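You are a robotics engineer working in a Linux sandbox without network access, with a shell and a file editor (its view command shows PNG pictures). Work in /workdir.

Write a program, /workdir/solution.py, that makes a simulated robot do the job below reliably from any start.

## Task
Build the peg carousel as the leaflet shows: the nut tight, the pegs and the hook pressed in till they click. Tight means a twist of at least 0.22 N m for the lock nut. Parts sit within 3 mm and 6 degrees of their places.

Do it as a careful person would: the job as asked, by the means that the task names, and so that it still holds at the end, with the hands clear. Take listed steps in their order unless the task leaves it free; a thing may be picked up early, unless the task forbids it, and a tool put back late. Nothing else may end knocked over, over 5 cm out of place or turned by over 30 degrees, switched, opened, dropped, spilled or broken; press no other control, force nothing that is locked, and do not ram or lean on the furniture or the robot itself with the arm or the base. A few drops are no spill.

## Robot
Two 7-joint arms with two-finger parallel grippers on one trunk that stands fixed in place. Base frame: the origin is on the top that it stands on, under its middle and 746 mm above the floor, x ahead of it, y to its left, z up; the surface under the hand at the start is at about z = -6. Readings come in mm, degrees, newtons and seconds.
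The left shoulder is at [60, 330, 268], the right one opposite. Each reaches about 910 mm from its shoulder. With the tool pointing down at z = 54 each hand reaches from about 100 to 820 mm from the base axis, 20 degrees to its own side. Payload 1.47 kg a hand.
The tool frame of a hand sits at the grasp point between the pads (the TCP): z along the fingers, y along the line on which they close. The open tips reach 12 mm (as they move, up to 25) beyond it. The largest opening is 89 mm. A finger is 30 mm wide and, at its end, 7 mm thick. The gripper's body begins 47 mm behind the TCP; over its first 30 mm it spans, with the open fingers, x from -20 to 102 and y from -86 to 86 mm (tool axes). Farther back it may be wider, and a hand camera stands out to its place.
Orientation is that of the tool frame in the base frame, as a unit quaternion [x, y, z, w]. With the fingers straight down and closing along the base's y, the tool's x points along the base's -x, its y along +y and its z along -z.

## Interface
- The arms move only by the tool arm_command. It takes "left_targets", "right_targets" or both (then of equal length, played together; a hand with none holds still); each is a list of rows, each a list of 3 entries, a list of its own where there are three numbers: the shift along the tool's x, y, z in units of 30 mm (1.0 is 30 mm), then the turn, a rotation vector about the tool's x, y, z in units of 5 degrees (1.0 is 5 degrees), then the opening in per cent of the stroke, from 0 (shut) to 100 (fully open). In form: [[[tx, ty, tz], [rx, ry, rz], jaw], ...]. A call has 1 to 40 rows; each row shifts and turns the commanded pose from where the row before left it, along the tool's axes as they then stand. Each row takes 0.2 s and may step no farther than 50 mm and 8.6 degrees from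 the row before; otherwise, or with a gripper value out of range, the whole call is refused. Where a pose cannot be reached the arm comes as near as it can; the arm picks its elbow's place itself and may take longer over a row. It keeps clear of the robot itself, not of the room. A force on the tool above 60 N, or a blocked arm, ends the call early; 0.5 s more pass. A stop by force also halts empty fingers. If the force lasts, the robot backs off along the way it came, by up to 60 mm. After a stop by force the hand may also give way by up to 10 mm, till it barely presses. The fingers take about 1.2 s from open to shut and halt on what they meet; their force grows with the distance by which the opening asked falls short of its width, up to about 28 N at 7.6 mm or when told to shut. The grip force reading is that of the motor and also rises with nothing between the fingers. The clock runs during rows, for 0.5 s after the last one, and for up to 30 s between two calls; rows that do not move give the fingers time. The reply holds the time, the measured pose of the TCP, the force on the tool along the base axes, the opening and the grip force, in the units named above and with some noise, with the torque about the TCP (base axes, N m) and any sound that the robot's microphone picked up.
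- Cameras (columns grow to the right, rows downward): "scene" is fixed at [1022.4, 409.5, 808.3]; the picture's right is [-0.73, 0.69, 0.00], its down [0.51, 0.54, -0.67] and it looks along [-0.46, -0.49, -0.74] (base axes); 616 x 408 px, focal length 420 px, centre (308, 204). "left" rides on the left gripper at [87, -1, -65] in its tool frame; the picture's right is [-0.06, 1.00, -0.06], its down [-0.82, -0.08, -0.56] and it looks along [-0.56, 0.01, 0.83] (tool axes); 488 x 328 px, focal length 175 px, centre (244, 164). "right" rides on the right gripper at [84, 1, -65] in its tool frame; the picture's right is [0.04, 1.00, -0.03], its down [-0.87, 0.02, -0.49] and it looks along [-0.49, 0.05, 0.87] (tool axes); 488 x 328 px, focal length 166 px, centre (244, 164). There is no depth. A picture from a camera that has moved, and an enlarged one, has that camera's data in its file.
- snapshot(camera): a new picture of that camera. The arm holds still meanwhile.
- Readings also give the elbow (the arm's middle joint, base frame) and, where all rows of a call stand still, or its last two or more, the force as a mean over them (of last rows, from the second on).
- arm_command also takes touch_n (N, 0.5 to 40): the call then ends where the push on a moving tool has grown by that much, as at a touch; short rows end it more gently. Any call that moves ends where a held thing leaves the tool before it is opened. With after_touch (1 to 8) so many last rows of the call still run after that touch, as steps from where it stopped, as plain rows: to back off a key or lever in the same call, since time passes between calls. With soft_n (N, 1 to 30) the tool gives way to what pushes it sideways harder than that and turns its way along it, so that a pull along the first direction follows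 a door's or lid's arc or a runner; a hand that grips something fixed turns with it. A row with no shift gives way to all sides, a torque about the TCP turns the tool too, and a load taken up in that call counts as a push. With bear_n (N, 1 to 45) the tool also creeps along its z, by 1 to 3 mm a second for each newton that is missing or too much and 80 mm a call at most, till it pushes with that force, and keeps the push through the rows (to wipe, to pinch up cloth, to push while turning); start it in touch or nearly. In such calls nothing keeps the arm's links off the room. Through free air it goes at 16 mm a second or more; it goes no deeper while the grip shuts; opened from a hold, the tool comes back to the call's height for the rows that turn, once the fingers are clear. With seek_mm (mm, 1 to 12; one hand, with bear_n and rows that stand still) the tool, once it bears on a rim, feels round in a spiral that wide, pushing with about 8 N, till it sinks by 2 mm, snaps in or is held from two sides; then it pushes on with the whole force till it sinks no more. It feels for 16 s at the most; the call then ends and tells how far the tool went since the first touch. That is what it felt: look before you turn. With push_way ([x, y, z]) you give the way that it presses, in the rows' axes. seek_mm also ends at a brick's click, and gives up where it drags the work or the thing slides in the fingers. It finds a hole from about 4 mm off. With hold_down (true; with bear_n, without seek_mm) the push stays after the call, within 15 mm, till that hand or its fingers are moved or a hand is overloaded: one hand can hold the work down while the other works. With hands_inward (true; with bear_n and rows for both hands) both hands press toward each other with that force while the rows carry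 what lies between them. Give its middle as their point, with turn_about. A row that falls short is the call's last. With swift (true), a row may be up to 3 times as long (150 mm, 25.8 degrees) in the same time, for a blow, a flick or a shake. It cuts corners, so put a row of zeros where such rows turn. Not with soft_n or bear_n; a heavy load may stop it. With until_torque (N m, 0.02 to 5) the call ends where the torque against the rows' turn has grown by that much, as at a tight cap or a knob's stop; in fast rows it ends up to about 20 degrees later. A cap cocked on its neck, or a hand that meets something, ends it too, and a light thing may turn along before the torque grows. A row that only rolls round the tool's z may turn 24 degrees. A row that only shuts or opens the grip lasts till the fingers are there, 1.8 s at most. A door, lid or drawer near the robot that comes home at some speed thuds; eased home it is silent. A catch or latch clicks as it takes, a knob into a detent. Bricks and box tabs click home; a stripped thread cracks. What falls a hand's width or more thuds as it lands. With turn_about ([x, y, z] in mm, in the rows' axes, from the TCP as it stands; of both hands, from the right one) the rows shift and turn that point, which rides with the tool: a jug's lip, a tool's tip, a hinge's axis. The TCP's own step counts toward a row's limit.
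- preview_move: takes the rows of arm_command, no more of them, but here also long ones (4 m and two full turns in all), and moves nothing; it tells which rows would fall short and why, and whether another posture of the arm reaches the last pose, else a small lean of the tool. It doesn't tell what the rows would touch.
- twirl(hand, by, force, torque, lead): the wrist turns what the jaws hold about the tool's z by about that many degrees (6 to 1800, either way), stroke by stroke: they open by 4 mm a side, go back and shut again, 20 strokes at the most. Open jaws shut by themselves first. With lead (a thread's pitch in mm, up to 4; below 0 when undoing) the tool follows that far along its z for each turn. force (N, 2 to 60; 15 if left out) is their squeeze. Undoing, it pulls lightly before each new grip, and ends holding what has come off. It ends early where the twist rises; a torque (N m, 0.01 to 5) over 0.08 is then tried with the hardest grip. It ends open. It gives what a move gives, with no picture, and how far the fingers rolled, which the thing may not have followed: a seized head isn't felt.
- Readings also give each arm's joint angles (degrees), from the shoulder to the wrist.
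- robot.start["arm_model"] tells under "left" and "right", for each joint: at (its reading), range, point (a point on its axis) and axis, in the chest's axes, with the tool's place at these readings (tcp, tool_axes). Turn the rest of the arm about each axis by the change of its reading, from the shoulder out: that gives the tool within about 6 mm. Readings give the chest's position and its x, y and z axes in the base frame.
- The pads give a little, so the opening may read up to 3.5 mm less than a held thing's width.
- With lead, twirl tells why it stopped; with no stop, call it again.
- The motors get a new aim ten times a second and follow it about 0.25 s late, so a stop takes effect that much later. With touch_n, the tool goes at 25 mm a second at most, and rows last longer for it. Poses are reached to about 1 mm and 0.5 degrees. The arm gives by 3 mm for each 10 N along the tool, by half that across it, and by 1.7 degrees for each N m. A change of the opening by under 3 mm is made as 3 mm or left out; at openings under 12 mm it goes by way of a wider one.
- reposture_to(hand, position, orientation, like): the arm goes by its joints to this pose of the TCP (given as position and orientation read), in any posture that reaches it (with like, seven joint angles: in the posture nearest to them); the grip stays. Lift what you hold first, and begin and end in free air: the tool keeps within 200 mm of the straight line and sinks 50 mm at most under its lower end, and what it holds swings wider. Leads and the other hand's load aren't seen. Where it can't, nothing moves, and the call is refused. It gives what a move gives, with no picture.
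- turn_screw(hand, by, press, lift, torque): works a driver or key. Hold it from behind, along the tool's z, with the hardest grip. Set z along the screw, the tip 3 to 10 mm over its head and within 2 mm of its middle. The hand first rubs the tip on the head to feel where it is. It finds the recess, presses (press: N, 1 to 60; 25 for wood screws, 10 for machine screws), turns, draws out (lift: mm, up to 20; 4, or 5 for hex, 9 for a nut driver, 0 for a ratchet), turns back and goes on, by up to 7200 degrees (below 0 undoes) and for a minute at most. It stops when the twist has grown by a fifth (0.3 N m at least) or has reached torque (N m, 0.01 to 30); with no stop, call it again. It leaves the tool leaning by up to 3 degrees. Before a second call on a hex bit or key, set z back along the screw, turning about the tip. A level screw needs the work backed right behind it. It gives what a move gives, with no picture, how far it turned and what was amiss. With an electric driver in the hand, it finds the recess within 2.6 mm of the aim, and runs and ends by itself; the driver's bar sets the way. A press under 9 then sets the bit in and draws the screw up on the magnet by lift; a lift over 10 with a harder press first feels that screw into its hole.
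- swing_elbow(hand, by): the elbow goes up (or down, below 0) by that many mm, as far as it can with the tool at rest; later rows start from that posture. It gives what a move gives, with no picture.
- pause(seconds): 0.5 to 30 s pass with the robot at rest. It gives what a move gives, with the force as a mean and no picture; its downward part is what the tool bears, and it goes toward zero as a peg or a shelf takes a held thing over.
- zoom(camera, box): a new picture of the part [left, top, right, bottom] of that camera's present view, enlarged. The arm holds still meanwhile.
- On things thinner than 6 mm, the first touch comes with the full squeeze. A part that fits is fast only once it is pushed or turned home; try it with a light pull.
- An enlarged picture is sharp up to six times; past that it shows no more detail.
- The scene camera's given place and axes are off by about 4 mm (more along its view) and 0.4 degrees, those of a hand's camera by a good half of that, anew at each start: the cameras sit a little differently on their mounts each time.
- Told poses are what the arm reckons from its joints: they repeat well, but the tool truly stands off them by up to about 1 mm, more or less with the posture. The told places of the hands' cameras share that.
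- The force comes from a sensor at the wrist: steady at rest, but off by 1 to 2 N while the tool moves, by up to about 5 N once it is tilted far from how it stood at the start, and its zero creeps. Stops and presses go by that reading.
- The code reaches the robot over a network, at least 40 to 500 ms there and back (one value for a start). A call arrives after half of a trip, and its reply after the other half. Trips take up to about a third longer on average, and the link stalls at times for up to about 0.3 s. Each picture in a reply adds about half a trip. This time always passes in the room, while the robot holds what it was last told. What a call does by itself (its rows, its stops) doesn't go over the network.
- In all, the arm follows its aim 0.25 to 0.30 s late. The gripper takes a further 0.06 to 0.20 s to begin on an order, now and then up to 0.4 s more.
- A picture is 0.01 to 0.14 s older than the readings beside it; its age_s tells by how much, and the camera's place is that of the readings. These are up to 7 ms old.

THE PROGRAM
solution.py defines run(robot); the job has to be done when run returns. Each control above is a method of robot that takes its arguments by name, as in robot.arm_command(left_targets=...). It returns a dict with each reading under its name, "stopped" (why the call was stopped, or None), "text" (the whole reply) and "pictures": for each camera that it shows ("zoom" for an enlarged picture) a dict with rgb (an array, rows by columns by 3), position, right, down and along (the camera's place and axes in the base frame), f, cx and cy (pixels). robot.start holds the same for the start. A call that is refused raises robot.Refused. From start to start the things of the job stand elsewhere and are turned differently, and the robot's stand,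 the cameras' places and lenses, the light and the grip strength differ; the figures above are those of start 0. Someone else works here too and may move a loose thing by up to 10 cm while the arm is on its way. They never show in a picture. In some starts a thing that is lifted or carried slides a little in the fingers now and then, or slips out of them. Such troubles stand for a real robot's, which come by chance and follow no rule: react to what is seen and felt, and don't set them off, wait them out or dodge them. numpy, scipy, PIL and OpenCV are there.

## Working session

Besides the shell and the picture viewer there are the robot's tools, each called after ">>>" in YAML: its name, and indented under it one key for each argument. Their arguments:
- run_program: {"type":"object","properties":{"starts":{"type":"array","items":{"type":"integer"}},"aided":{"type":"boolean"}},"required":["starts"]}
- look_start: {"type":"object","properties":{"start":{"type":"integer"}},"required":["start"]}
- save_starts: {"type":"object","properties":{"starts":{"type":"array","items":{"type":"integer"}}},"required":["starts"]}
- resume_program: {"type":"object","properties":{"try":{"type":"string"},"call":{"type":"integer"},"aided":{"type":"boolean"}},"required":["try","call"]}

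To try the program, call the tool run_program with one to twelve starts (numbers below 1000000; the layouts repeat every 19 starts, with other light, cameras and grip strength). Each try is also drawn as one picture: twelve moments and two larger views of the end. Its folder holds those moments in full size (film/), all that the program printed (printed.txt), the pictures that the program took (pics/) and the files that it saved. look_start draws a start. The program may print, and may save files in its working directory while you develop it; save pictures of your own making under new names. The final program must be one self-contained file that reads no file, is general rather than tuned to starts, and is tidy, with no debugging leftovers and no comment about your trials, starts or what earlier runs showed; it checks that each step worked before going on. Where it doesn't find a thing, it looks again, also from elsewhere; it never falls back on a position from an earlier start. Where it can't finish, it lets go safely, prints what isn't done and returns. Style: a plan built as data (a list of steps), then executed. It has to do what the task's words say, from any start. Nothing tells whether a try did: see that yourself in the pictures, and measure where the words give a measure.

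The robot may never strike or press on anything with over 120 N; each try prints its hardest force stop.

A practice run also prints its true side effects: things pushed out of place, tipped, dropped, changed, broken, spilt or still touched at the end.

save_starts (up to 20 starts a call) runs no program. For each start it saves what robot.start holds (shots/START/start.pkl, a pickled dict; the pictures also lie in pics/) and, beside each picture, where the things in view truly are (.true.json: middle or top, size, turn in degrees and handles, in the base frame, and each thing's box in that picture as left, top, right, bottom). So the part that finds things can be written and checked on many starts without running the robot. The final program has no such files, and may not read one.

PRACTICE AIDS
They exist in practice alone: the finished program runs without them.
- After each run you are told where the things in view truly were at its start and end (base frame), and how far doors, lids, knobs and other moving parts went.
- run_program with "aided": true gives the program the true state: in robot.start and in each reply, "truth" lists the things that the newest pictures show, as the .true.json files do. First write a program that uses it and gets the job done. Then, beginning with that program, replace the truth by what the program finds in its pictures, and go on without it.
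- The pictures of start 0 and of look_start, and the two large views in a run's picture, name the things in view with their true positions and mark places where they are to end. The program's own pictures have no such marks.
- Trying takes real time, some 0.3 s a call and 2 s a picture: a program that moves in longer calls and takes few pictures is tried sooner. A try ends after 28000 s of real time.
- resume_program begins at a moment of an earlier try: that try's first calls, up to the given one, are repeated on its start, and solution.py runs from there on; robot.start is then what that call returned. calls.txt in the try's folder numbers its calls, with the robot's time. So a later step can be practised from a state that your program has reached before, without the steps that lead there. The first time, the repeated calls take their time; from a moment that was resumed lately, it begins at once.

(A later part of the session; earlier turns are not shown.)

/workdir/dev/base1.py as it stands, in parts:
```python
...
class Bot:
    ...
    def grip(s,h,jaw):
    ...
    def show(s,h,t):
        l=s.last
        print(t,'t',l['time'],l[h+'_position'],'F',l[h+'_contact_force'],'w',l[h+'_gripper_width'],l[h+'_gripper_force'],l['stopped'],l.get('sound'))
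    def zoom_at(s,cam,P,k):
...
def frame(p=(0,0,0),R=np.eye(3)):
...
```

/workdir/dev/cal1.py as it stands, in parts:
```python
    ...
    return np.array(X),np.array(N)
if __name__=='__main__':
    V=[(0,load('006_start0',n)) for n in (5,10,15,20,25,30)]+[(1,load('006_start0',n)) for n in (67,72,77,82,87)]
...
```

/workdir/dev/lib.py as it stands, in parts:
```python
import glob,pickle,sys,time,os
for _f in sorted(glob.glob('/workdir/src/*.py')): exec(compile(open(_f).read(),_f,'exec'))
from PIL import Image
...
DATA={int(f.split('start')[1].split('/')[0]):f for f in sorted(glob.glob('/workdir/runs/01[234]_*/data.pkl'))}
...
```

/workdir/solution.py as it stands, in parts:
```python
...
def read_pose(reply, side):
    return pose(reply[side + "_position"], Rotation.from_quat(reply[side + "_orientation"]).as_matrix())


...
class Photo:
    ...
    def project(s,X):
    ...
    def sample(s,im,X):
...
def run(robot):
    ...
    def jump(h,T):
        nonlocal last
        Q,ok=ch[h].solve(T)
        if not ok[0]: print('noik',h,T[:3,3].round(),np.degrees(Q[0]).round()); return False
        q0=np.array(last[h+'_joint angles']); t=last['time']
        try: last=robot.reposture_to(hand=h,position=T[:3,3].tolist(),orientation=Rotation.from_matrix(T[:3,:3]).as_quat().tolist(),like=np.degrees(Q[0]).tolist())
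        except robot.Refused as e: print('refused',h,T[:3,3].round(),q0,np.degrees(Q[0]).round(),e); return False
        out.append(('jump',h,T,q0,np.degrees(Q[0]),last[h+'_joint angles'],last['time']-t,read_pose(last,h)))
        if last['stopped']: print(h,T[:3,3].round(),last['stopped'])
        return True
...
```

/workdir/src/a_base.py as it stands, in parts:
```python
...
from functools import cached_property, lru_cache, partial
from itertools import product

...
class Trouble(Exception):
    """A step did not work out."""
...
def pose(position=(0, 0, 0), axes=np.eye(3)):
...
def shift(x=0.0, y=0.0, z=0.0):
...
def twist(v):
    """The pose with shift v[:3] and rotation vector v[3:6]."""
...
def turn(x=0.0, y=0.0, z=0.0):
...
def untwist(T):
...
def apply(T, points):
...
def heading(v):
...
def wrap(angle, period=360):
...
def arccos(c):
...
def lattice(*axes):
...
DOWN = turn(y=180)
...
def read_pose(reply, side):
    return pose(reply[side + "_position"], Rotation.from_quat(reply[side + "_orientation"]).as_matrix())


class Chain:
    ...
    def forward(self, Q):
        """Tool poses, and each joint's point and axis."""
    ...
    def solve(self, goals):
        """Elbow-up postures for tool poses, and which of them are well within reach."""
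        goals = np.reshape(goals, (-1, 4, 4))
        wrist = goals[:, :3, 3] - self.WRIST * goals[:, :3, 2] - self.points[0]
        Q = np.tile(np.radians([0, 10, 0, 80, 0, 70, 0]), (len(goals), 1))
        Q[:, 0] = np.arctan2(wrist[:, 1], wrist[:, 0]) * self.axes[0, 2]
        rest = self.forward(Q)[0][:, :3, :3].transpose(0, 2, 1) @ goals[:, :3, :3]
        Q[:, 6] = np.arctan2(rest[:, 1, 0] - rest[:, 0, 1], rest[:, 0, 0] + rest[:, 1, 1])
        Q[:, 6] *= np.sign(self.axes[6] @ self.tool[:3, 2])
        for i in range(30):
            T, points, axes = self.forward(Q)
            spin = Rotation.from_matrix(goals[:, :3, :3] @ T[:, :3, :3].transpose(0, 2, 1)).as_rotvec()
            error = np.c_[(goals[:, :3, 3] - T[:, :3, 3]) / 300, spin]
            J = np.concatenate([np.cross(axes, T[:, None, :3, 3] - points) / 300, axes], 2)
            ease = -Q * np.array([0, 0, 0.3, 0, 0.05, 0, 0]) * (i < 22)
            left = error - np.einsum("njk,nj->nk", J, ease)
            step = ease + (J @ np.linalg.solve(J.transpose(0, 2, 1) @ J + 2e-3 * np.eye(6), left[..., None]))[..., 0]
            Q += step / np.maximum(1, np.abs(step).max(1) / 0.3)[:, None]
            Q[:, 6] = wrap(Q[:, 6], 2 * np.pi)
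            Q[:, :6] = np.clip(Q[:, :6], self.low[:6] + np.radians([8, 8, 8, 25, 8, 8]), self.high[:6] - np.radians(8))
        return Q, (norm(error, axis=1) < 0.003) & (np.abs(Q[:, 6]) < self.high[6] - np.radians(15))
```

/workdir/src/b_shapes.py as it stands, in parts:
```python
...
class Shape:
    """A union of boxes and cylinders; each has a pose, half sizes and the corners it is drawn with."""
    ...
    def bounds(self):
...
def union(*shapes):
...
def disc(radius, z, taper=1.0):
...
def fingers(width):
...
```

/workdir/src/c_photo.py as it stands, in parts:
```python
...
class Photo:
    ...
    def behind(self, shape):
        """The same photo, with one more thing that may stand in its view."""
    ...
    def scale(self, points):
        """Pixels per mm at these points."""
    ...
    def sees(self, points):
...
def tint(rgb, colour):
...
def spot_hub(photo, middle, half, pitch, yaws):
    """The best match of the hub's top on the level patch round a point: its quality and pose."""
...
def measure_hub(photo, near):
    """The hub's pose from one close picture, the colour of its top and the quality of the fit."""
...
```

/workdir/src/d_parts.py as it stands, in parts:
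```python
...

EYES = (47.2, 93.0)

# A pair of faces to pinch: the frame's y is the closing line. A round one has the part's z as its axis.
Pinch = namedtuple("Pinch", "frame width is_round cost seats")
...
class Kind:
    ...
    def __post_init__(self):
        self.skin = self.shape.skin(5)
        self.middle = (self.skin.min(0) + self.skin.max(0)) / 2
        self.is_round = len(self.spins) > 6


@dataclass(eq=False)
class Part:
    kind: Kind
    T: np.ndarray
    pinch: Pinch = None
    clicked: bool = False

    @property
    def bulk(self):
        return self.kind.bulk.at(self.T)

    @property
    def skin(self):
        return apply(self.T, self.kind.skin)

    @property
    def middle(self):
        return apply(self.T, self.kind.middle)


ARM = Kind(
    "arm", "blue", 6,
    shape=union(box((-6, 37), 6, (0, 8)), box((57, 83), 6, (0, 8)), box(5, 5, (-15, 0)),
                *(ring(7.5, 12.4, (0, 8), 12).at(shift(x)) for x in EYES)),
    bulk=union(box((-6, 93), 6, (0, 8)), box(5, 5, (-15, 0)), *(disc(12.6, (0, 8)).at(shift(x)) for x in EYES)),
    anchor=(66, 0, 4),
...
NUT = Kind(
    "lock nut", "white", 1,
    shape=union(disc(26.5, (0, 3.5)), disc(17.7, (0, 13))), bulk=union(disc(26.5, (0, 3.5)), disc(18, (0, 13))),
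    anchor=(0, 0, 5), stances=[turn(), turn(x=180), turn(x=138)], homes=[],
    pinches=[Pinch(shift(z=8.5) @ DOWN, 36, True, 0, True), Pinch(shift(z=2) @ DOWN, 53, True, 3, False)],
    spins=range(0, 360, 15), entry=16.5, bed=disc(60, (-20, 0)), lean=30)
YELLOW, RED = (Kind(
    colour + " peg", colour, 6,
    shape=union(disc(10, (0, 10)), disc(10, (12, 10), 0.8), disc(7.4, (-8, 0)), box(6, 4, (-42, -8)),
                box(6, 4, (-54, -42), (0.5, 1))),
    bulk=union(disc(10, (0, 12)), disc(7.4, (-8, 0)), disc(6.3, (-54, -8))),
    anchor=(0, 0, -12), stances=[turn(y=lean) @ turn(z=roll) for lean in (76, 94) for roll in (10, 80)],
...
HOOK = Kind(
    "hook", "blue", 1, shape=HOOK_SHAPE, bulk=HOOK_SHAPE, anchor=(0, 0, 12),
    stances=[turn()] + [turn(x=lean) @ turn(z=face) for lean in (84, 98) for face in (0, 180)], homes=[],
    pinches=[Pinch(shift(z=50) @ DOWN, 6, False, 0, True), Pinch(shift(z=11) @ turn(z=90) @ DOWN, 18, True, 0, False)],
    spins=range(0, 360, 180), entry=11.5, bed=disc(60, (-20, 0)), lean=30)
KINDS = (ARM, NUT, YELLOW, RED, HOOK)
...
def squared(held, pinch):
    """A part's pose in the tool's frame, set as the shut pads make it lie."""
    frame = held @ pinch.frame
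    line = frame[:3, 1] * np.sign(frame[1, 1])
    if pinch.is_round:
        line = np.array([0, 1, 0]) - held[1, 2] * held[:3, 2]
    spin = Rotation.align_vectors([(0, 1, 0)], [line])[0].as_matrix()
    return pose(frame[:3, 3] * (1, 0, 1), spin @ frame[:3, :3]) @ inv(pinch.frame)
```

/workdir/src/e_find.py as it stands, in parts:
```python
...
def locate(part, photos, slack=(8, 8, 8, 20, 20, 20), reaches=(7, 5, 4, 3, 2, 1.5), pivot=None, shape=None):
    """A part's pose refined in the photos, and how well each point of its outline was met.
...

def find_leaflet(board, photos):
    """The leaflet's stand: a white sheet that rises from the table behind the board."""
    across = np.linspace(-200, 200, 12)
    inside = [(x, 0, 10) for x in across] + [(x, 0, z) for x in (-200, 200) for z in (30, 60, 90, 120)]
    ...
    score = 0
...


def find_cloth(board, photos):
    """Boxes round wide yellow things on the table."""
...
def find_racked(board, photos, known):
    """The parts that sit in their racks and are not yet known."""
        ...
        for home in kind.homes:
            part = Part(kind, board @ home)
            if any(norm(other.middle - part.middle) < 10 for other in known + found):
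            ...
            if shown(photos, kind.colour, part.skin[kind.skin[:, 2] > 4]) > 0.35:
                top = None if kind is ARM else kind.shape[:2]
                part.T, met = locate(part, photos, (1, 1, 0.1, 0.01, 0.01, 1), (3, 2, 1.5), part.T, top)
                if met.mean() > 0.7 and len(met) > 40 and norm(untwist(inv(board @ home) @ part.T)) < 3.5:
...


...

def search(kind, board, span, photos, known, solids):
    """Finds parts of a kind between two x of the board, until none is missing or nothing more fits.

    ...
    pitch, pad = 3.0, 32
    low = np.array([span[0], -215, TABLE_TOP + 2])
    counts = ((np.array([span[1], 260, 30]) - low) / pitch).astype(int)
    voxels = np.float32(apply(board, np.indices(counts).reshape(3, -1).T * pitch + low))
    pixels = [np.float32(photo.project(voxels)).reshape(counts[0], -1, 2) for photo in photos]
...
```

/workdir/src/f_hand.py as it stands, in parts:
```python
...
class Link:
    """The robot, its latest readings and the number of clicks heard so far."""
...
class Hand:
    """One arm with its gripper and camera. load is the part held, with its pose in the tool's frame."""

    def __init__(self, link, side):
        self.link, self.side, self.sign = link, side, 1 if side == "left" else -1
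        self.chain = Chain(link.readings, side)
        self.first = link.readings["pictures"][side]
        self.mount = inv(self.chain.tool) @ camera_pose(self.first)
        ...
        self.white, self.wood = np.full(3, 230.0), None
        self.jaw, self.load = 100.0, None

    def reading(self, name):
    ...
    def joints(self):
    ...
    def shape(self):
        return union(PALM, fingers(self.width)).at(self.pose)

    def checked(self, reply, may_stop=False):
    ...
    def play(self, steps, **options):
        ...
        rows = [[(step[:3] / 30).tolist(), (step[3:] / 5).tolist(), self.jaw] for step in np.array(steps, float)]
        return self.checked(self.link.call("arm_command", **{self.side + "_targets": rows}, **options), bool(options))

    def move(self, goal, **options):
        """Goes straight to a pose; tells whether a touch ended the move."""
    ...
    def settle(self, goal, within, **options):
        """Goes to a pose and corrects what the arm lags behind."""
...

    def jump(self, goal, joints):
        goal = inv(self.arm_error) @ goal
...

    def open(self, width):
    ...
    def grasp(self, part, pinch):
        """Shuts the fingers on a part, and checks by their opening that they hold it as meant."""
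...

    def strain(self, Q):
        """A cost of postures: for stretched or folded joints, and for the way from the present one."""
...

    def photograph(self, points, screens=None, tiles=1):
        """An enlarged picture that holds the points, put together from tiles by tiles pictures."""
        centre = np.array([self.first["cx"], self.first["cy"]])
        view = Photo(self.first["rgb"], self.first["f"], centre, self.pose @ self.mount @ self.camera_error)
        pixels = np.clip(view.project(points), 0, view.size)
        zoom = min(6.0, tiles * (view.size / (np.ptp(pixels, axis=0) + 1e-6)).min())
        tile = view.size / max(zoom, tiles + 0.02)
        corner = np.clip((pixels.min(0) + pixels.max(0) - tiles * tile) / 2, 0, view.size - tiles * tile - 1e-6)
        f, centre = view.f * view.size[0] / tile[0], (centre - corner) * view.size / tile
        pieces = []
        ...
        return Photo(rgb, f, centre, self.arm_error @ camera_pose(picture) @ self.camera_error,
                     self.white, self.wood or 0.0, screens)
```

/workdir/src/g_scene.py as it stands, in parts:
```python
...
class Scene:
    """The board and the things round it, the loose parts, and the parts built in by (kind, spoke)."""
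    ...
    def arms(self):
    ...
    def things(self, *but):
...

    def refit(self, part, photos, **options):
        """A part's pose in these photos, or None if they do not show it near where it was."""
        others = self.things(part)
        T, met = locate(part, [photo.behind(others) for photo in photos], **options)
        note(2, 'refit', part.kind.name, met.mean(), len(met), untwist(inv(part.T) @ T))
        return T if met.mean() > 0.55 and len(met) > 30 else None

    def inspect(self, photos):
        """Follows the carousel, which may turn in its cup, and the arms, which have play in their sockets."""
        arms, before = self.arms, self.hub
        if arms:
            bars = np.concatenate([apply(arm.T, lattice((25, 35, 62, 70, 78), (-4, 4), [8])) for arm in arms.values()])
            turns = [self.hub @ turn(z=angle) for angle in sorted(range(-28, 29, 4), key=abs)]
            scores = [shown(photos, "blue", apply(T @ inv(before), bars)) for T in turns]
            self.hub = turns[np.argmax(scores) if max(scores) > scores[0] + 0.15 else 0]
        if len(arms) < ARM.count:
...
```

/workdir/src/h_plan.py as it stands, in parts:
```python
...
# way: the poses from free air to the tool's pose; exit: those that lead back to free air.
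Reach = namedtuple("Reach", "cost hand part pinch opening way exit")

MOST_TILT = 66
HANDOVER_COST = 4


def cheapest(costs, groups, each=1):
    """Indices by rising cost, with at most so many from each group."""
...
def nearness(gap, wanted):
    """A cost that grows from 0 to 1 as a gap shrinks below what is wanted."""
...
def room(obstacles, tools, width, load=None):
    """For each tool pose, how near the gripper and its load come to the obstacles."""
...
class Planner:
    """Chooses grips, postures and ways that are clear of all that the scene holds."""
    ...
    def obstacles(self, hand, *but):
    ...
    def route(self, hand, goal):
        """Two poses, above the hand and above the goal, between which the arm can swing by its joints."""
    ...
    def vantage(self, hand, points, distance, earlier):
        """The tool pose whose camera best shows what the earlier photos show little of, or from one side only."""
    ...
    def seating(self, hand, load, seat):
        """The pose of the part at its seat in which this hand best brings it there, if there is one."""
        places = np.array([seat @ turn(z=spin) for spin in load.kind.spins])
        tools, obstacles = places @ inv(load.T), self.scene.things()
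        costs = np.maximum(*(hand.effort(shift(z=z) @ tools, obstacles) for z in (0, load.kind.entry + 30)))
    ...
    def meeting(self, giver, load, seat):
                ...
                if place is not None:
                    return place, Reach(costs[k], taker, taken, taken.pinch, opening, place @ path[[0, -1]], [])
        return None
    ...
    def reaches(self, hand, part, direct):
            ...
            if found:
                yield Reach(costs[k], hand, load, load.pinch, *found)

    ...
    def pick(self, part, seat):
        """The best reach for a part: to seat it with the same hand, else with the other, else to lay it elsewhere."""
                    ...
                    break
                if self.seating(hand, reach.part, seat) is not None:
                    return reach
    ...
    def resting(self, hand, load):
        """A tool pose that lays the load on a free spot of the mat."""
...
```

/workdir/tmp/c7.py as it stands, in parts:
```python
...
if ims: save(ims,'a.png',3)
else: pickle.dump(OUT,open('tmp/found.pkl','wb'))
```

```bash
cd /workdir && python - <<'E'
s=open('src/f_hand.py').read()
s=s.replace('''        self.jaw, self.load = 100.0, None
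''','''        self.jaw, self.load, self.exit = 100.0, None, []
''')
s=s.replace('''"""One arm with its gripper and camera. load is the part held, with its pose in the tool's frame."""''',
'''"""One arm with its gripper and camera.

    load is the part held, with its pose in the tool's frame; exit lists the poses that lead back to free air.
    """''')
s=s.replace('''        self.first = link''','''        self.shoulder = self.chain.points[0]
        self.first = link''')
s=s.replace('''        return union(PALM, fingers(self.width)).at(self.pose)
''','''        forearm = (disc(50, 50).at(pose(point)) for point in self.forearm(self.joints[None])[0])
        return union(union(PALM, fingers(self.width)).at(self.pose), *forearm)

    def forearm(self, Q):
        """Points from the elbow to the wrist, for each posture."""
        points = self.chain.forward(Q)[1]
        return np.linspace(points[:, 3], points[:, 5], 6, axis=1)

    def arm_room(self, obstacles, Q):
        return obstacles.distance(self.forearm(Q), 80).min(1) - 70

    def effort(self, tools, obstacles):
        """A cost of tool poses, for stretched joints and the way there; infinite where the arm cannot be."""
        Q, reached = self.chain.solve(tools)
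        elbow, wrist, roll = np.degrees(np.abs(Q[:, [3, 5, 6]])).T
        awkward = np.maximum(45 - elbow, 0) / 15 + np.maximum(25 - wrist, 0) / 10 + np.maximum(roll - 135, 0) / 25
        cost = awkward + 0.25 * np.abs(Q - self.joints).max(1)
        return np.where(reached & (self.arm_room(obstacles, Q) > 0), cost, np.inf)
''')
a=s.index("    def strain("); b=s.index("    def photograph(")
s=s[:a]+'''    def facing(self, point, distance, azimuth, polar, spin=0.0, gaze=20.0):
        """The tool pose whose camera sees a point from that direction, gaze degrees off the tool's z."""
        sight = pose(point) @ turn(z=azimuth) @ turn(y=polar) @ shift(z=distance) @ turn(x=180)
        return sight @ turn(z=spin) @ turn(y=gaze) @ pose(-self.mount[:3, 3])

    def view(self, tool):
        """The camera's whole view at a tool pose, with the fingers in it."""
        return Photo(self.first["rgb"], self.first["f"], (self.first["cx"], self.first["cy"]),
                     tool @ self.mount @ self.camera_error, screens=union(PALM[:1], fingers(self.width)).at(tool))

'''+s[b:]
s=s.replace("def photograph(self, points, screens=None, tiles=1):","def photograph(self, points, tiles=1, margin=15):")
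s=s.replace('''        centre = np.array([self.first["cx"], self.first["cy"]])
        view = Photo(self.first["rgb"], self.first["f"], centre, self.pose @ self.mount @ self.camera_error)
        pixels = np.clip(view.project(points), 0, view.size)
''','''        view = self.view(self.pose)
        pixels, border = view.project(points), margin * view.scale(points)[:, None]
        pixels = np.clip(np.r_[pixels - border, pixels + border], 0, view.size)
''')
s=s.replace("(centre - corner) * view.size / tile","(view.centre + 0.5 - corner) * view.size / tile")
s=s.replace("self.white, self.wood or 0.0, screens)","self.white, self.wood or 0.0, view.screens)")
s=s.replace('''    def jump(self, goal, joints):''','''    def enter(self, way):
        """Feels along a way from free air to a grip."""
        self.settle(way[0], 1.5)
        for here, goal in zip(way, way[1:]):
            self.exit.insert(0, here)
            self.settle(goal, 0.6, touch_n=5)
            if norm(self.pose[:3, 3] - goal[:3, 3]) > 3:
                raise Trouble(f"the {self.side} hand met something on its way")

    def leave(self):
        """Goes back to free air."""
        while self.exit:
            if self.settle(self.exit.pop(0), 4, touch_n=14) and self.load:
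                raise Trouble(f"the {self.load.kind.name} is caught")

    def jump(self, goal, joints):''')
open('src/f_hand.py','w').write(s)

s=open('src/h_plan.py').read()
s=s.replace('"cost hand part pinch opening way exit"','"cost hand load opening way exit"')
s=s.replace("Reach(costs[k], taker, taken, taken.pinch, opening","Reach(costs[k], taker, taken, opening").replace("Reach(costs[k], hand, load, load.pinch, *found)","Reach(costs[k], hand, load, *found)").replace("reach.part","reach.load")
s=s.replace("HANDOVER_COST = 4\n","HANDOVER_COST = 4\nOPENINGS, RELEASE = (16, 8), 8   # how much wider than the part the fingers open\nSTANDOFF = 55\n")
open('src/h_plan.py','w').write(s)
s=open('src/d_parts.py').read()
s=s.replace("EYES = (47.2, 93.0)\n","EYES = (47.2, 93.0)\nTHREAD_START, NUT_HOME, LEAD = 16.0, 8.0, 1.25\n")
open('src/d_parts.py','w').write(s)
s=open('src/a_base.py').read()
s=s.replace('''        goals = np.reshape(goals, (-1, 4, 4))
''','''        goals = np.reshape(goals, (-1, 4, 4))
        if len(goals) == 0:
            return np.zeros((0, 7)), np.zeros(0, bool)
''')
open('src/a_base.py','w').write(s)
s=open('src/g_scene.py').read()
a=s.index("    def refit("); b=s.index("    def inspect(")
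s=s[:a]+'''    def refit(self, part, photos, **options):
        """A part's pose in these photos, or None if they show that it is not near where it was."""
        kind, others = part.kind, self.things(part)
        photos = [photo.behind(others) for photo in photos]
        fits = [locate(Part(kind, part.T @ turn(z=spin)), photos, **options)
                for spin in (range(0, 180, 30) if kind in (YELLOW, RED) else [0])]
        T, met = max(fits, key=lambda fit: fit[1].mean())
        note(2, 'refit', kind.name, met.mean(), len(met), untwist(inv(part.T) @ T), keep=(kind, part.T, T, photos))
        if len(met) < 30:
            return part.T
        if kind.is_round:
            T = T @ turn(z=heading((inv(T) @ part.T)[:, 0]))
        return T if met.mean() > 0.5 else None

'''+s[b:]
open('src/g_scene.py','w').write(s)
s=open('src/e_find.py').read()
s=s.replace('''def search(kind, board, span, photos, known, solids):
    """Finds parts of a kind between two x of the board,''','''def search(kind, board, area, photos, known, solids):
    """Finds parts of a kind in an area of the board,''')
s=s.replace('''    low = np.array([span[0], -215, TABLE_TOP + 2])
    counts = ((np.array([span[1], 260, 30]) - low) / pitch).astype(int)
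''','''    low, high = np.array([*area, (TABLE_TOP + 2, 30)]).T
    counts = ((high - low) / pitch).astype(int)
''')
s=s.replace('''def find_leaflet(''','''def learn_palette(board, photos):
    """A camera's white, by the grey mat, and how yellow the wooden table looks to it."""
    def colours(points):
        return np.concatenate([sample(photo.rgb, [photo.project(points)])[0, photo.sees(points)] for photo in photos])

    grey = np.median(colours(apply(board, lattice(range(-300, 301, 10), range(-120, 121, 20), [MAT_TOP]))), 0)
    white = np.float32(photos[0].white[1] * grey / grey[1] * (1.045, 1, 0.95))
    table = colours(apply(board, lattice(range(-380, 381, 10), (-175, -155), [TABLE_TOP])))
    return white, np.percentile(tint(np.log(table / white + 0.05), "yellow"), 70)


def find_leaflet(''')
open('src/e_find.py','w').write(s)
s=open('src/d_parts.py').read()
s=s.replace("    clicked: bool = False\n","    racked: bool = False\n    clicked: bool = False\n")
open('src/d_parts.py','w').write(s)
s=open('src/e_find.py').read()
s=s.replace("part = Part(kind, board @ home)","part = Part(kind, board @ home, racked=True)")
open('src/e_find.py','w').write(s)
E
cat >> src/h_plan.py <<'E'

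    def bearing(self, hand, part, obstacles):
        """The cost and the tool pose with which the shut fingertips rest on a part from above."""
        height, width = (22.5, 6) if part.kind is HOOK else (12, 0)
        top = pose(apply(part.T, (0, 0, height)) + (0, 0, tip(width))) @ turn(z=heading(part.T[:, 0]))
        tools = np.array([top @ turn(z=spin) @ DOWN for spin in part.kind.spins])
        outward, across = (top[:2, 3] - origin[:2] for origin in (hand.shoulder, self.scene.hub[:, 3]))
        costs = np.maximum(*(hand.effort(shift(z=z) @ tools, obstacles) for z in (0, HOVER)))
        costs += np.abs(tools[:, :2, 1] @ outward) / norm(outward) - tools[:, :2, 0] @ across / 200
        costs[room(obstacles, tools, width) < 2] = np.inf
        return costs.min(), tools[costs.argmin()]

    def pressing(self, part, counterpart):
        """The hands and their tool poses: one on the counterpart, if any, to hold it down, then one on the part."""
        options = []
        for hand in self.hands:
            cost, tool = self.bearing(hand, part, self.scene.things(part))
            cost, stands = cost + norm(tool[:3, 3] - hand.shoulder) / 100, [(hand, part, tool)]
            if counterpart:
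                taken = union(*(PALM.at(pose(offset) @ tool) for offset in lattice((-15, 15), (-15, 15), (-HOVER, HOVER))))
                extra, tool = self.bearing(self.other(hand), counterpart, union(self.scene.things(counterpart), taken))
                cost += extra + norm(tool[:3, 3] - self.other(hand).shoulder) / 100
                stands.insert(0, (self.other(hand), counterpart, tool))
            options.append((cost, stands))
        cost, stands = min(options, key=lambda option: option[0])
        if not np.isfinite(cost):
            raise Trouble(f"no hand can press the {part.kind.name}")
        return stands

    def screwing(self):
        """The hand that turns the nut and its pose at the middle of a stroke; the other's pose astride an arm's end."""
        scene, options = self.scene, []
        sweep = union(disc(114, (95, 175)), disc(64, (55, 350))).at(scene.hub)
        for hand in self.hands:
            outward = heading(scene.hub[:3, 3] - hand.shoulder)
            middle = pose(scene.built[NUT, 0].T[:3, 3] + (0, 0, 5 + tip(36))) @ turn(z=outward + 180) @ DOWN
            turning = hand.effort(middle, scene.solids)[0] + norm(middle[:3, 3] - hand.shoulder) / 200
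            for arm in scene.arms.values():
                tools = np.array([arm.T @ shift(EYES[1], 0, 4) @ DOWN @ turn(y=tilt) @ shift(z=-12) @ turn(z=flip)
                                  for tilt, flip in product((40, 50, 60, 68), (0, 180))])
                gaps = np.minimum(room(sweep, tools, 40), 4 * room(scene.things(arm), tools, 40))
                costs = np.maximum(*(self.other(hand).effort(tools @ shift(z=-z), union(sweep, scene.solids))
                                     for z in (0, STANDOFF))) + np.where(gaps > 4, 4 * nearness(gaps, 16), np.inf)
                options.append((turning + costs.min(), hand, middle, tools[costs.argmin()]))
        cost, *choice = min(options, key=lambda option: option[0])
        if not np.isfinite(cost):
            raise Trouble("no hand can steady the carousel")
        return choice
E
sed -i 's/^STANDOFF = 55/STANDOFF, HOVER = 55, 30/' src/h_plan.py
cat > src/i_cell.py <<'E'


# ---------------------------------------------------------------- the robot at work

# Areas of the board, as ranges of x and y: its two halves, and the nooks in which a part can hide.
HALVES = (((-30, 420), (-205, 240)), ((-460, 30), (-205, 240)))
NOOKS = (((140, 360), (-110, 30)), ((140, 360), (40, 210)), ((-150, 150), (-150, 150)))


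class Cell:
    """Both hands, and what they can do."""

    def __init__(self, robot):
        self.link = Link(robot)
        self.hands = [Hand(self.link, side) for side in ("left", "right")]
        self.scene = self.planner = None

    def set_board(self, board):
        self.scene = Scene(board)
        self.planner = Planner(self.scene, self.hands)

    # ------------------------------------------------------------ moving

    def travel(self, hand, goal):
        hand.leave()
        if norm(untwist(inv(hand.pose) @ goal)) > 12:
            (first, last), joints = self.planner.route(hand, goal)
            hand.settle(first, 6)
            hand.jump(last, joints)
        hand.settle(goal, 3)

    def post(self, hand):
        """The pose, out of the other hand's way, from which a hand watches the carousel."""
        return hand.facing(self.scene.board[:3, 3], 490, 78 * hand.sign, 58)

    def make_way(self, hand):
        other = self.planner.other(hand)
        self.travel(other, self.post(other))

    def stand_clear(self):
        for hand in self.hands:
            hand.leave()
        for hand in sorted(self.hands, key=lambda hand: -hand.sign * hand.pose[1, 3]):
            self.travel(hand, self.post(hand))

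    # ------------------------------------------------------------ looking

    def find_hub(self):
        """Looks for the hub's white top, from where the hands are and then from farther out."""
        middle = np.array([550, 0, -6 - TABLE_TOP])
        for ahead, hand in product((0, 70, 70), self.hands):
            hand.settle(shift(ahead, 0.3 * ahead * hand.sign) @ hand.pose, 3)
            photo = hand.photograph(middle[None], margin=1000)
            quality, board = spot_hub(photo, middle, 380, 2, range(60, 120, 10))
            note(1, 'hub spotted', quality, board[:3, 3])
            if quality > 0.78:
                self.set_board(board)
                return self.stand_clear()
        raise Trouble("the hub is not in view")

    def calibrate(self):
        """Fits the hub's pose, and the errors of both cameras and both arms, to pictures from many sides."""
        near, sightings = self.scene.hub[:3, 3], []
        for k, hand in enumerate(self.hands):
            outward, whites = heading(near - hand.shoulder), []
            views = [hand.facing(near, distance, outward + hand.sign * azimuth, polar)
                     for distance, azimuth, polar in ((230, 120, 55), (180, 110, 20), (230, 0, -15), (180, -110, 20))]
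            for view in views + [self.post(hand)]:
                if np.isfinite(hand.effort(view, self.scene.solids)[0]):
                    self.travel(hand, view)
                    photo = hand.photograph(near[None], margin=55)
                    T, white, quality = measure_hub(photo, near)
                    note(2, 'sighting', quality)
                    if quality > 0.75:
                        sightings.append((k, photo.T, inv(photo.T) @ T))
                        whites.append(white)
            if len(whites) < 3:
                raise Trouble(f"the {hand.side} camera does not show the hub clearly")
            hand.white = np.median(whites, 0)

        def unpack(x):
            return pose(x[:3]) @ turn(z=x[3]), [(pose(v[:3]), twist(v[3:])) for v in x[4:].reshape(2, 9)]

        def misfit(x):
            board, errors = unpack(x)
            left = np.array([untwist(inv(board) @ errors[k][0] @ camera @ errors[k][1] @ seen)
                             for k, camera, seen in sightings])
            left[:, 5] = wrap(left[:, 5], 60)
            return np.r_[(left / (0.4, 0.4, 0.4, 0.5, 0.5, 0.15)).ravel(),
                         x[4:] / np.tile((0.5, 0.5, 0.5, 2, 2, 6, 0.25, 0.25, 0.25), 2)]

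        first = sightings[0][1] @ sightings[0][2]
        fit = least_squares(misfit, np.r_[first[:3, 3], heading(first[:, 0]), np.zeros(18)])
        note(1, 'calibrated', fit.x, fit.fun.std())
        board, errors = unpack(fit.x)
        self.set_board(board)
        for hand, error in zip(self.hands, errors):
            hand.arm_error, hand.camera_error = error

    def look(self, hand, points, distance, count, tiles=1):
        """Photos of the points from several sides."""
        self.make_way(hand)
        hand.leave()
        hand.open(STROKE)
        photos = []
        for _ in range(count):
            self.travel(hand, self.planner.vantage(hand, points, distance, photos))
            photos.append(hand.photograph(points, tiles, 25))
        return photos

    def watch(self, points):
        """A photo of the points by each hand, from where it is."""
        return [hand.photograph(points).behind(self.planner.other(hand).shape) for hand in self.hands]

    def survey(self, *areas):
        """Looks over areas of the board, and finds anew the loose parts in them."""
        scene, albums = self.scene, []
        for area in areas:
            low, high = np.transpose(area)
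            hand, size = self.hands[int(sum(area[0]) < 0)], norm(high - low)
            floor = apply(scene.board, lattice(*np.linspace(low + 25, high - 25, 15).T, [MAT_TOP + 8]))
            albums.append(self.look(hand, floor[scene.jig.distance(floor) > 2], 130 + 0.4 * size, 4, 1 + int(size > 400)))
            if hand.wood is None:
                hand.white, hand.wood = learn_palette(scene.board, [photo.behind(scene.jig) for photo in albums[-1]])
            for photo in albums[-1]:
                photo.white, photo.wood = hand.white, hand.wood
            region = box(*area, 200).at(scene.board)
            scene.loose = [part for part in scene.loose if region.distance(part.middle) > 0]
        if scene.furniture is None:
            photos = sum(albums, [])
            scene.furniture = [find_leaflet(scene.board, photos), *find_cloth(scene.board, photos)]
        for area, photos in zip(areas, albums):
            photos = [photo.behind(scene.things(*scene.loose)) for photo in photos]
            note(1, 'survey', area, keep=(area, photos, scene))
            scene.loose += find_racked(scene.board, photos, scene.parts)
            for kind in (HOOK, ARM, YELLOW, RED, NUT):
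                scene.loose += search(kind, scene.board, area, photos, scene.parts, scene.solids)
        note(1, 'found', [sum(part.kind is kind for part in scene.parts) for kind in KINDS])

    def check_grip(self, hand, photos):
        """Measures how the load lies in the fingers."""
        load, tool = hand.load, hand.pose
        play = 5 if load.pinch.is_round else 1
        T = self.scene.refit(Part(load.kind, tool @ load.T), photos, slack=(5, 0.6, 5, play, 15, play),
                             reaches=(9, 7, 5, 3, 2, 1.5, 1), pivot=tool @ pose((load.T @ load.pinch.frame)[:3, 3]))
        if T is None:
            raise Trouble(f"the {load.kind.name} does not lie in the fingers as it was taken")
        load.T = inv(tool) @ T

    # ------------------------------------------------------------ handling

    def choose(self, kind):
        """A part of this kind that can be taken up, or else one that lies in the way."""
        scene = self.scene
        for areas in (HALVES, *zip(NOOKS)):
            if not any(part.kind is kind for part in scene.loose):
                self.survey(*areas)
        wanted = [part for part in scene.loose if part.kind is kind]
        if not wanted:
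            raise Trouble(f"no {kind.name} is to be seen")
        apart = {part: min(part.bulk.distance(one.skin, 99).min() for one in wanted) for part in scene.loose}
        blocking = sorted((part for part in scene.loose if part.kind is not kind and apart[part] < 40), key=apart.get)
        for part in sorted(wanted, key=lambda part: (not part.racked, -round(part.middle[2] / 5))) + blocking:
            if self.planner.pick(part, None):
                return part
        scene.loose = [part for part in scene.loose if part.kind is not kind]
        raise Trouble(f"the fingers cannot get at the {kind.name}")

    def follow(self, part, photos, **options):
        """Updates a loose part's pose and tells how it has changed."""
        T = self.scene.refit(part, photos, **options)
        if T is None:
            self.survey(HALVES[int(apply(inv(self.scene.board), part.middle)[0] < 0)])
            raise Trouble(f"the {part.kind.name} is no longer where it was seen")
        change, part.T = T @ inv(part.T), T
        return change

    def take(self, part, seat):
        """Picks a loose part up, and returns the hand that holds it."""
        if not part.racked:
            self.follow(part, self.look(self.planner.pick(part, None).hand, part.skin[::4], 210, 2))
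        reach = self.planner.pick(part, seat)
        if reach is None:
            raise Trouble(f"the fingers cannot get at the {part.kind.name}")
        hand, middle = reach.hand, part.middle
        note(1, 'take', part.kind.name, apply(inv(self.scene.board), middle), hand.side, 'cost', reach.cost, 'w', reach.load.pinch.width, reach.opening, 'tilt', arccos(-reach.way[-1][2, 2]), len(reach.way), len(reach.exit), truth=part)
        self.make_way(hand)
        self.travel(hand, reach.way[0])
        hand.open(reach.opening)
        change = self.follow(part, [hand.photograph(part.skin)], slack=(4, 4, 0.05, 0.05, 0.05, 6), pivot=pose(middle),
                             shape=part.kind.top if part.racked else None)
        if norm(part.middle - middle) > 5:
            raise Trouble(f"the {part.kind.name} has been moved")
        hand.enter(change @ reach.way)
        hand.grasp(part, reach.load.pinch)
        self.scene.loose.remove(part)
        hand.exit = list(change @ reach.exit)
        hand.leave()
        return hand

    def hand_over(self, giver, seat):
        """Passes the load to the other hand, which takes it so that it can seat it."""
        load, meeting = giver.load, self.planner.meeting(giver, giver.load, seat)
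        if meeting is None:
            raise Trouble(f"the {load.kind.name} has to be taken anew")
        place, reach = meeting
        taker, planned = reach.hand, Part(load.kind, place @ load.T)
        note(1, 'handover', apply(inv(self.scene.board), place[:3, 3]), place[:3, 2], reach.way[0][:3, 2], reach.cost)
        self.travel(giver, place)
        taker.open(reach.opening)
        self.travel(taker, reach.way[0])
        self.check_grip(giver, self.watch(planned.skin))
        part = Part(load.kind, giver.pose @ load.T)
        way = part.T @ inv(planned.T) @ reach.way
        if room(giver.shape, way, reach.opening).min() < 0:
            raise Trouble(f"the {load.kind.name} has slid too far to be passed on")
        taker.enter(way)
        taker.grasp(part, reach.load.pinch)
        giver.open(load.pinch.width + OPENINGS[0])
        taker.exit, giver.exit = [], [giver.pose @ shift(z=-STANDOFF)]
        giver.leave()
        return taker

    def put_down(self, hand):
        """Lays the load on a free spot of the mat."""
        hand.leave()
        self.make_way(hand)
        load, tool = hand.load, self.planner.resting(hand, hand.load)
        self.travel(hand, shift(z=60) @ tool)
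        hand.exit = [hand.pose]
        hand.move(shift(z=-1) @ tool, touch_n=3)
        self.scene.loose.append(Part(load.kind, hand.pose @ load.T))
        hand.open(load.pinch.width + OPENINGS[0])
        hand.leave()

    def insert(self, hand, spoke):
        """Lowers the load into its seat and lets it go."""
        scene, load, kind = self.scene, hand.load, hand.load.kind
        place = self.planner.seating(hand, load, scene.seat(kind, spoke))
        if place is None:
            raise Trouble(f"the {kind.name} cannot be seated as it is held")
        spin, clicks = inv(scene.seat(kind, spoke)) @ place, self.link.clicks

        def above(height):
            return shift(z=height) @ scene.seat(kind, spoke) @ spin @ inv(load.T)

        def height():
            return (hand.pose @ load.T - scene.seat(kind, spoke))[2, 3]

        self.make_way(hand)
        self.travel(hand, above(kind.entry + 18))
        held = Part(kind, hand.pose @ load.T)
        points = np.r_[held.skin, apply(place, kind.skin), apply(scene.hub, lattice((-25, 25), (-25, 25), [0]))]
        photos = self.watch(points)
        self.check_grip(hand, photos)
        scene.inspect([photo.behind(load.bulk.at(hand.pose)) for photo in photos])
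        hand.settle(above(kind.entry + 3), 0.35, touch_n=4)
        hand.exit = [above(max(kind.entry, 15) + HOVER)]
        hand.move(above(-0.5), touch_n=4)
        note(1, 'lowered', height(), (hand.pose @ load.T - scene.seat(kind, spoke))[:2, 3], hand.reading('contact_force'))
        if height() > 3:
            hand.play(np.zeros((3, 6)), bear_n=10, seek_mm=4, push_way=(-hand.pose[2, :3]).tolist())
            note(1, 'sought', height(), (hand.pose @ load.T - scene.seat(kind, spoke))[:2, 3])
        if height() > 3:
            raise Trouble(f"the {kind.name} does not go into its seat")
        hand.open(load.pinch.width + RELEASE)
        hand.leave()
        part, photos = Part(kind, scene.seat(kind, spoke) @ spin, clicked=self.link.clicks > clicks), self.watch(points)
        T = scene.refit(part, photos, slack=(2, 2, 4, 3, 3, 4), shape=kind.top)
        if T is None or abs(T[2, 3] - part.T[2, 3]) > 3:
            self.survey(NOOKS[-1])
            raise Trouble(f"the {kind.name} does not sit in its seat")
        scene.built[kind, spoke] = part
        scene.inspect(photos)

    # ------------------------------------------------------------ the steps of the job

    def place(self, kind, spoke=0):
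        """Fetches a part and sets it into its seat."""
        part, seat = self.choose(kind), self.scene.seat(kind, spoke)
        if part.kind is not kind:
            self.put_down(self.take(part, None))
            raise Trouble(f"a {part.kind.name} lay in the way")
        hand = self.take(part, seat)
        if self.planner.seating(hand, hand.load, seat) is None:
            hand = self.hand_over(hand, seat)
        self.insert(hand, spoke)

    def recover(self):
        """After a trouble: both hands back to free air, and empty."""
        for hand in sorted(self.hands, key=lambda hand: hand.load is not None):
            hand.leave()
        for hand in self.hands:
            if hand.load:
                self.put_down(hand)
E
cat > src/j_run.py <<'E'


# ---------------------------------------------------------------- the plan

Step = namedtuple("Step", "name action arguments", defaults=[()])
SPOKES = (0, 1, 5, 2, 4, 3)
ATTEMPTS = 6


def each_spoke(name, action, kind):
    return [Step(f"{name} {kind.name} {count}", action, (kind, spoke)) for count, spoke in enumerate(SPOKES, 1)]


PLAN = [
    Step("find the hub", Cell.find_hub),
    Step("measure the hub", Cell.calibrate),
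    Step("find the parts", Cell.survey, HALVES),
    *each_spoke("set in", Cell.place, ARM),
    Step("set the lock nut on", Cell.place, (NUT,)),
]


def attempt(cell, step):
    """Tries a step till it works; tells whether it did."""
    for _ in range(ATTEMPTS):
        try:
            cell.recover()
            step.action(cell, *step.arguments)
            return True
        except Trouble as trouble:
            print(f"{step.name}: {trouble}")
    return False


def run(robot):
    cell = Cell(robot)
    for index, step in enumerate(PLAN):
        if not attempt(cell, step):
            print("Not done:", ", ".join(step.name for step in PLAN[index:]))
            return
E
python - <<'E'
s=open('/workdir/src/d_parts.py').read()
s=s.replace('''        self.is_round = len(self.spins) > 6
''','''        self.is_round = len(self.spins) > 6
        self.top = self.shape[self.shape.bounds[1][:, 2] > 1]
''')
open('/workdir/src/d_parts.py','w').write(s)
s=open('/workdir/src/e_find.py').read()
s=s.replace('''                top = None if kind is ARM else kind.shape[:2]
''','').replace("(3, 2, 1.5), part.T, top)","(3, 2, 1.5), part.T, kind.top)")
open('/workdir/src/e_find.py','w').write(s)
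s=open('/workdir/src/h_plan.py').read()
s=s.replace('''        places = np.array([seat @ turn(z=spin) for spin in load.kind.spins])
''','''        if not load.pinch.seats or arccos(-load.T[2, 2]) > load.kind.lean + 10:
            return None
        places = np.array([seat @ turn(z=spin) for spin in load.kind.spins])
''')
open('/workdir/src/h_plan.py','w').write(s)
E
cat > dev/tail.py <<'E'


# ---- development harness
import pickle, io, time, base64, zlib, traceback, builtins
_G=globals(); _S=dict(calls=0,t0=time.time(),cell=None,keeps=[],truth={},n=0)
_log=open('log.txt','w')
def _fmt(x):
    if isinstance(x,(float,np.floating)): return '%.2f'%x
    if isinstance(x,np.ndarray): return '['+' '.join('%.2f'%v if abs(v)<10 else '%.1f'%v for v in x.ravel())+']'
    return str(x)
class _P(pickle.Pickler):
    def persistent_id(s,o):
        if isinstance(o,Kind): return ('kind',KINDS.index(o))
        if isinstance(o,type) and _G.get(o.__name__) is o and o.__name__ not in ('Rotation','partial','product','islice'): return ('class',o.__name__)
        if isinstance(o,Link): return ('link',0)
        if isinstance(o,np.ndarray) and o.dtype==np.uint8 and o.ndim==3:
            if not s.pictures: return ('zeros',o.shape)
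            return ('jpg',cv2.imencode('.jpg',o,[cv2.IMWRITE_JPEG_QUALITY,97,cv2.IMWRITE_JPEG_SAMPLING_FACTOR,cv2.IMWRITE_JPEG_SAMPLING_FACTOR_444])[1].tobytes())
        if isinstance(o,dict) and o and set(o)<={'blue','red','white','yellow'}: return ('empty',0)
class _U(pickle.Unpickler):
    def persistent_load(s,p):
        k,v=p
        return KINDS[v] if k=='kind' else _G[v] if k=='class' else s.link if k=='link' else np.zeros(v,np.uint8) if k=='zeros' else {} if k=='empty' else cv2.imdecode(np.frombuffer(v,np.uint8),1)
def _dumps(o,pictures=True):
    b=io.BytesIO(); p=_P(b); p.pictures=pictures; p.dump(o); return zlib.compress(b.getvalue(),1)
def _loads(b,link=None):
    u=_U(io.BytesIO(zlib.decompress(b))); u.link=link; return u.load()
def note(level,*a,keep=None,truth=None):
    if keep is not None:
        with open('keeps.bin','ab') as f: pickle.dump((a[0],_dumps(keep)),f)
        a+=('#%d'%_S['n'],); _S['n']+=1
    if truth is not None and _S['truth'] and truth.kind in (ARM,YELLOW,RED):
        c=apply(truth.T,(50,0,-3.5) if truth.kind is ARM else (0,0,-21))
        a+=('truth',min((np.array(t['centre'])-c for t in _S['truth']),key=norm))
    text=' '.join(map(_fmt,a))
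    _log.write('%4d %4d %s%s\n'%(time.time()-_S['t0'],_S['calls'],'  '*level,text)); _log.flush()
    if level==0: builtins.print(text[:150])
def print(*a): note(0,*a)
_call=Link.call
def _logged(self,name,**k):
    _S['calls']+=1
    r=_call(self,name,**k)
    if r.get('truth') and name=='zoom': _S['truth']=r['truth']
    if name!='zoom':
        h=k.get('hand') or ('left' if 'left_targets' in k else 'right')
        note(3,name[:6],h[0],len(k.get(h+'_targets',[])),{a:b for a,b in k.items() if a in('touch_n','bear_n','seek_mm','until_torque')} or '',np.array(r[h+'_position']),'F',np.array(r[h+'_contact_force']),'Tz',r[h+'_torque'][2],'w',r[h+'_gripper_width'],'J',np.int32(r[h+'_joint angles']).tolist() if name[0]=='r' else '',(r['stopped'] or '')[:110],{a:b for a,b in r.items() if not a.startswith(('left','right','chest','stopped')) and a not in('text','pictures','truth','time')} or '')
    return r
Link.call=_logged
_attempt=attempt
def attempt(cell,step):
    i=PLAN.index(step)
    if i<_S.get('first',0): return True
    with open('states.bin','ab') as f: pickle.dump((i,_S['calls'],_dumps((cell,{k:v for k,v in cell.link.readings.items() if k!='pictures'}),False)),f)
    if i>=STOP: return True
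    note(1,'==== STEP',i,step.name,'t',cell.link.readings['time'])
    return _attempt(cell,step)
_run=run; _Cell=Cell
def run(robot):
    if RESUME:
        _S['first'],_S['calls'],b=pickle.loads(base64.b64decode(RESUME))
        cell=_loads(b,Link(robot))[0]
        Cell.__init__=lambda self,robot: self.__dict__.update(cell.__dict__)
    try: _run(robot)
    except Exception: note(1,traceback.format_exc()); builtins.print(traceback.format_exc()[-700:])
    builtins.print('end',int(time.time()-_S['t0']),'s',_S['calls'],'calls')
E
cat > dev/build.py <<'E'
"""build.py [final] [stop=N] [resume=RUN:STEP] [extra=FILE]"""
import sys,glob,re,pickle,base64
A=dict(a.split('=') if '=' in a else (a,1) for a in sys.argv[1:])
s=''.join(open(f).read() for f in sorted(glob.glob('/workdir/src/*.py')))
def records(f):
    with open(f,'rb') as h:
        while True:
            try: yield pickle.load(h)
            except EOFError: return
if 'final' in A: s=re.sub(r'\n *note\(.*','',s)
else:
    res=None
    if 'resume' in A:
        r,k=A['resume'].split(':'); rec=[x for x in records(glob.glob('/workdir/runs/%s/states.bin'%r)[0]) if x[0]==int(k)][-1]
        res=base64.b64encode(pickle.dumps(rec)); print('resume',r,'call',rec[1])
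    s+='\nSTOP=%s\nRESUME=%r\n'%(A.get('stop',999),res)+open('/workdir/dev/tail.py').read()
    if 'extra' in A: s+=open(A['extra']).read()
compile(s,'solution.py','exec'); open('/workdir/solution.py','w').write(s); print(len(s.splitlines()),'lines')
E
sed -i 's/^from itertools import product/from itertools import islice, product/' src/a_base.py
python dev/build.py; head -5 runs/013_start2/calls.txt; grep -c . runs/013_start2/calls.txt; python -m pyflakes solution.py 2>&1 | head
```

```text
1688 lines
1 2.3 s reposture_to
2 4.2 s reposture_to
3 9.7 s reposture_to
4 11.4 s reposture_to
5 11.6 s zoom
55
python3.13: No module named pyflakes
```

```bash
cd /workdir && export OMP_NUM_THREADS=1 OPENBLAS_NUM_THREADS=1
cat > tmp/p1.py <<'E'
import sys; sys.path.insert(0,'/workdir/dev')
import lib
from lib import *
F=pickle.load(open('tmp/found.pkl','rb')); K={k.name:k for k in KINDS}
class R: pass
def mk(st):
    d=pickle.load(open(DATA[st],'rb')); r=R(); r.start=dict(d['start']); c=Cell(r)
    B,leaf,parts,cl=F[st]; c.set_board(B); c.scene.furniture=[LEAFLET.at(leaf)]+[Shape(*x) for x in cl]
    c.scene.loose=[Part(K[n],T) for n,T in parts]
    for p in c.scene.loose: p.racked=any(norm(untwist(inv(B@h)@p.T))<4 for h in p.kind.homes)
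    for h in c.hands: put(c,h,c.post(h))
    return c
def put(c,h,T):
    Q,ok=h.chain.solve(T); assert ok[0]
    c.link.readings.update({h.side+'_position':T[:3,3],h.side+'_orientation':Rotation.from_matrix(T[:3,:3]).as_quat(),h.side+'_joint angles':np.degrees(Q[0])})
if __name__=='__main__':
  for st in [int(a) for a in sys.argv[1:]] or sorted(F):
    c=mk(st); s=c.scene; pl=c.planner; out=[]; t0=time.time()
    for kind in KINDS:
        for spoke in SPOKES[:kind.count]:
            seat=s.seat(kind,spoke); t=time.time()
            w=[p for p in s.loose if p.kind is kind]
            if w:
              try:
                keep=list(s.loose); p=c.choose(kind)
                while p.kind is not kind:
                    out.append('MOVE-'+p.kind.name); s.loose.remove(p); keep=list(s.loose); p=c.choose(kind)
                r=pl.pick(p,seat); s.loose.remove(p)
                mode='D' if pl.seating(r.hand,r.load,seat) is not None else 'H' if pl.meeting(r.hand,r.load,seat) else 'RELAY'
                out.append('%s%s:%s%s w%d t%d c%.1f %.0fs'%(kind.name[0],'*'*p.racked,r.hand.side[0],mode,r.load.pinch.width,arccos(-r.way[0][2,2]),r.cost,time.time()-t))
                if p.racked and mode=='D' and r.cost<2: out.pop()
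              except Trouble as e: s.loose=keep; out.append('FAIL '+kind.name+str([apply(inv(s.board),q.middle).round().tolist() for q in w]))
            s.built[kind,spoke]=Part(kind,seat if kind is not NUT else seat@shift(z=-8))
    print(st,'%.0fs'%(time.time()-t0),' | '.join(out),flush=True)
E
timeout 500 python tmp/p1.py 0 1
```

```text
0 15s a*:rD w12 t14 c2.9 1s | a*:rD w12 t14 c3.0 0s | a:rD w12 t13 c2.2 0s | a:rD w12 t8 c2.1 0s | a:rH w25 t1 c1.8 1s | a:rD w12 t17 c4.3 0s | l:lD w36 t2 c0.3 1s | y:lRELAY w66 t2 c2.8 1s | y:lRELAY w20 t4 c1.0 1s | r*:lD w20 t0 c2.0 1s | r*:lD w20 t0 c2.0 0s | r*:rD w20 t0 c2.0 2s | h:lH w18 t5 c0.4 1s
1 14s a*:rD w12 t14 c2.9 0s | a*:rD w12 t15 c3.0 0s | a*:rD w12 t15 c3.2 0s | a:rD w12 t5 c1.9 0s | a:rD w12 t8 c2.1 0s | a:rD w12 t2 c1.8 0s | l:lD w36 t0 c0.3 0s | y*:lD w20 t0 c2.0 1s | y:lRELAY w66 t6 c2.8 1s | y:lRELAY w66 t6 c2.1 2s | MOVE-hook | MOVE-red peg | FAIL yellow peg[[230.0, -70.0, -51.0]] | r*:lD w20 t0 c2.0 1s | r:lH w8 t25 c3.5 2s | FAIL red peg[[188.0, -67.0, -52.0]] | FAIL red peg[[188.0, -67.0, -52.0]]
```

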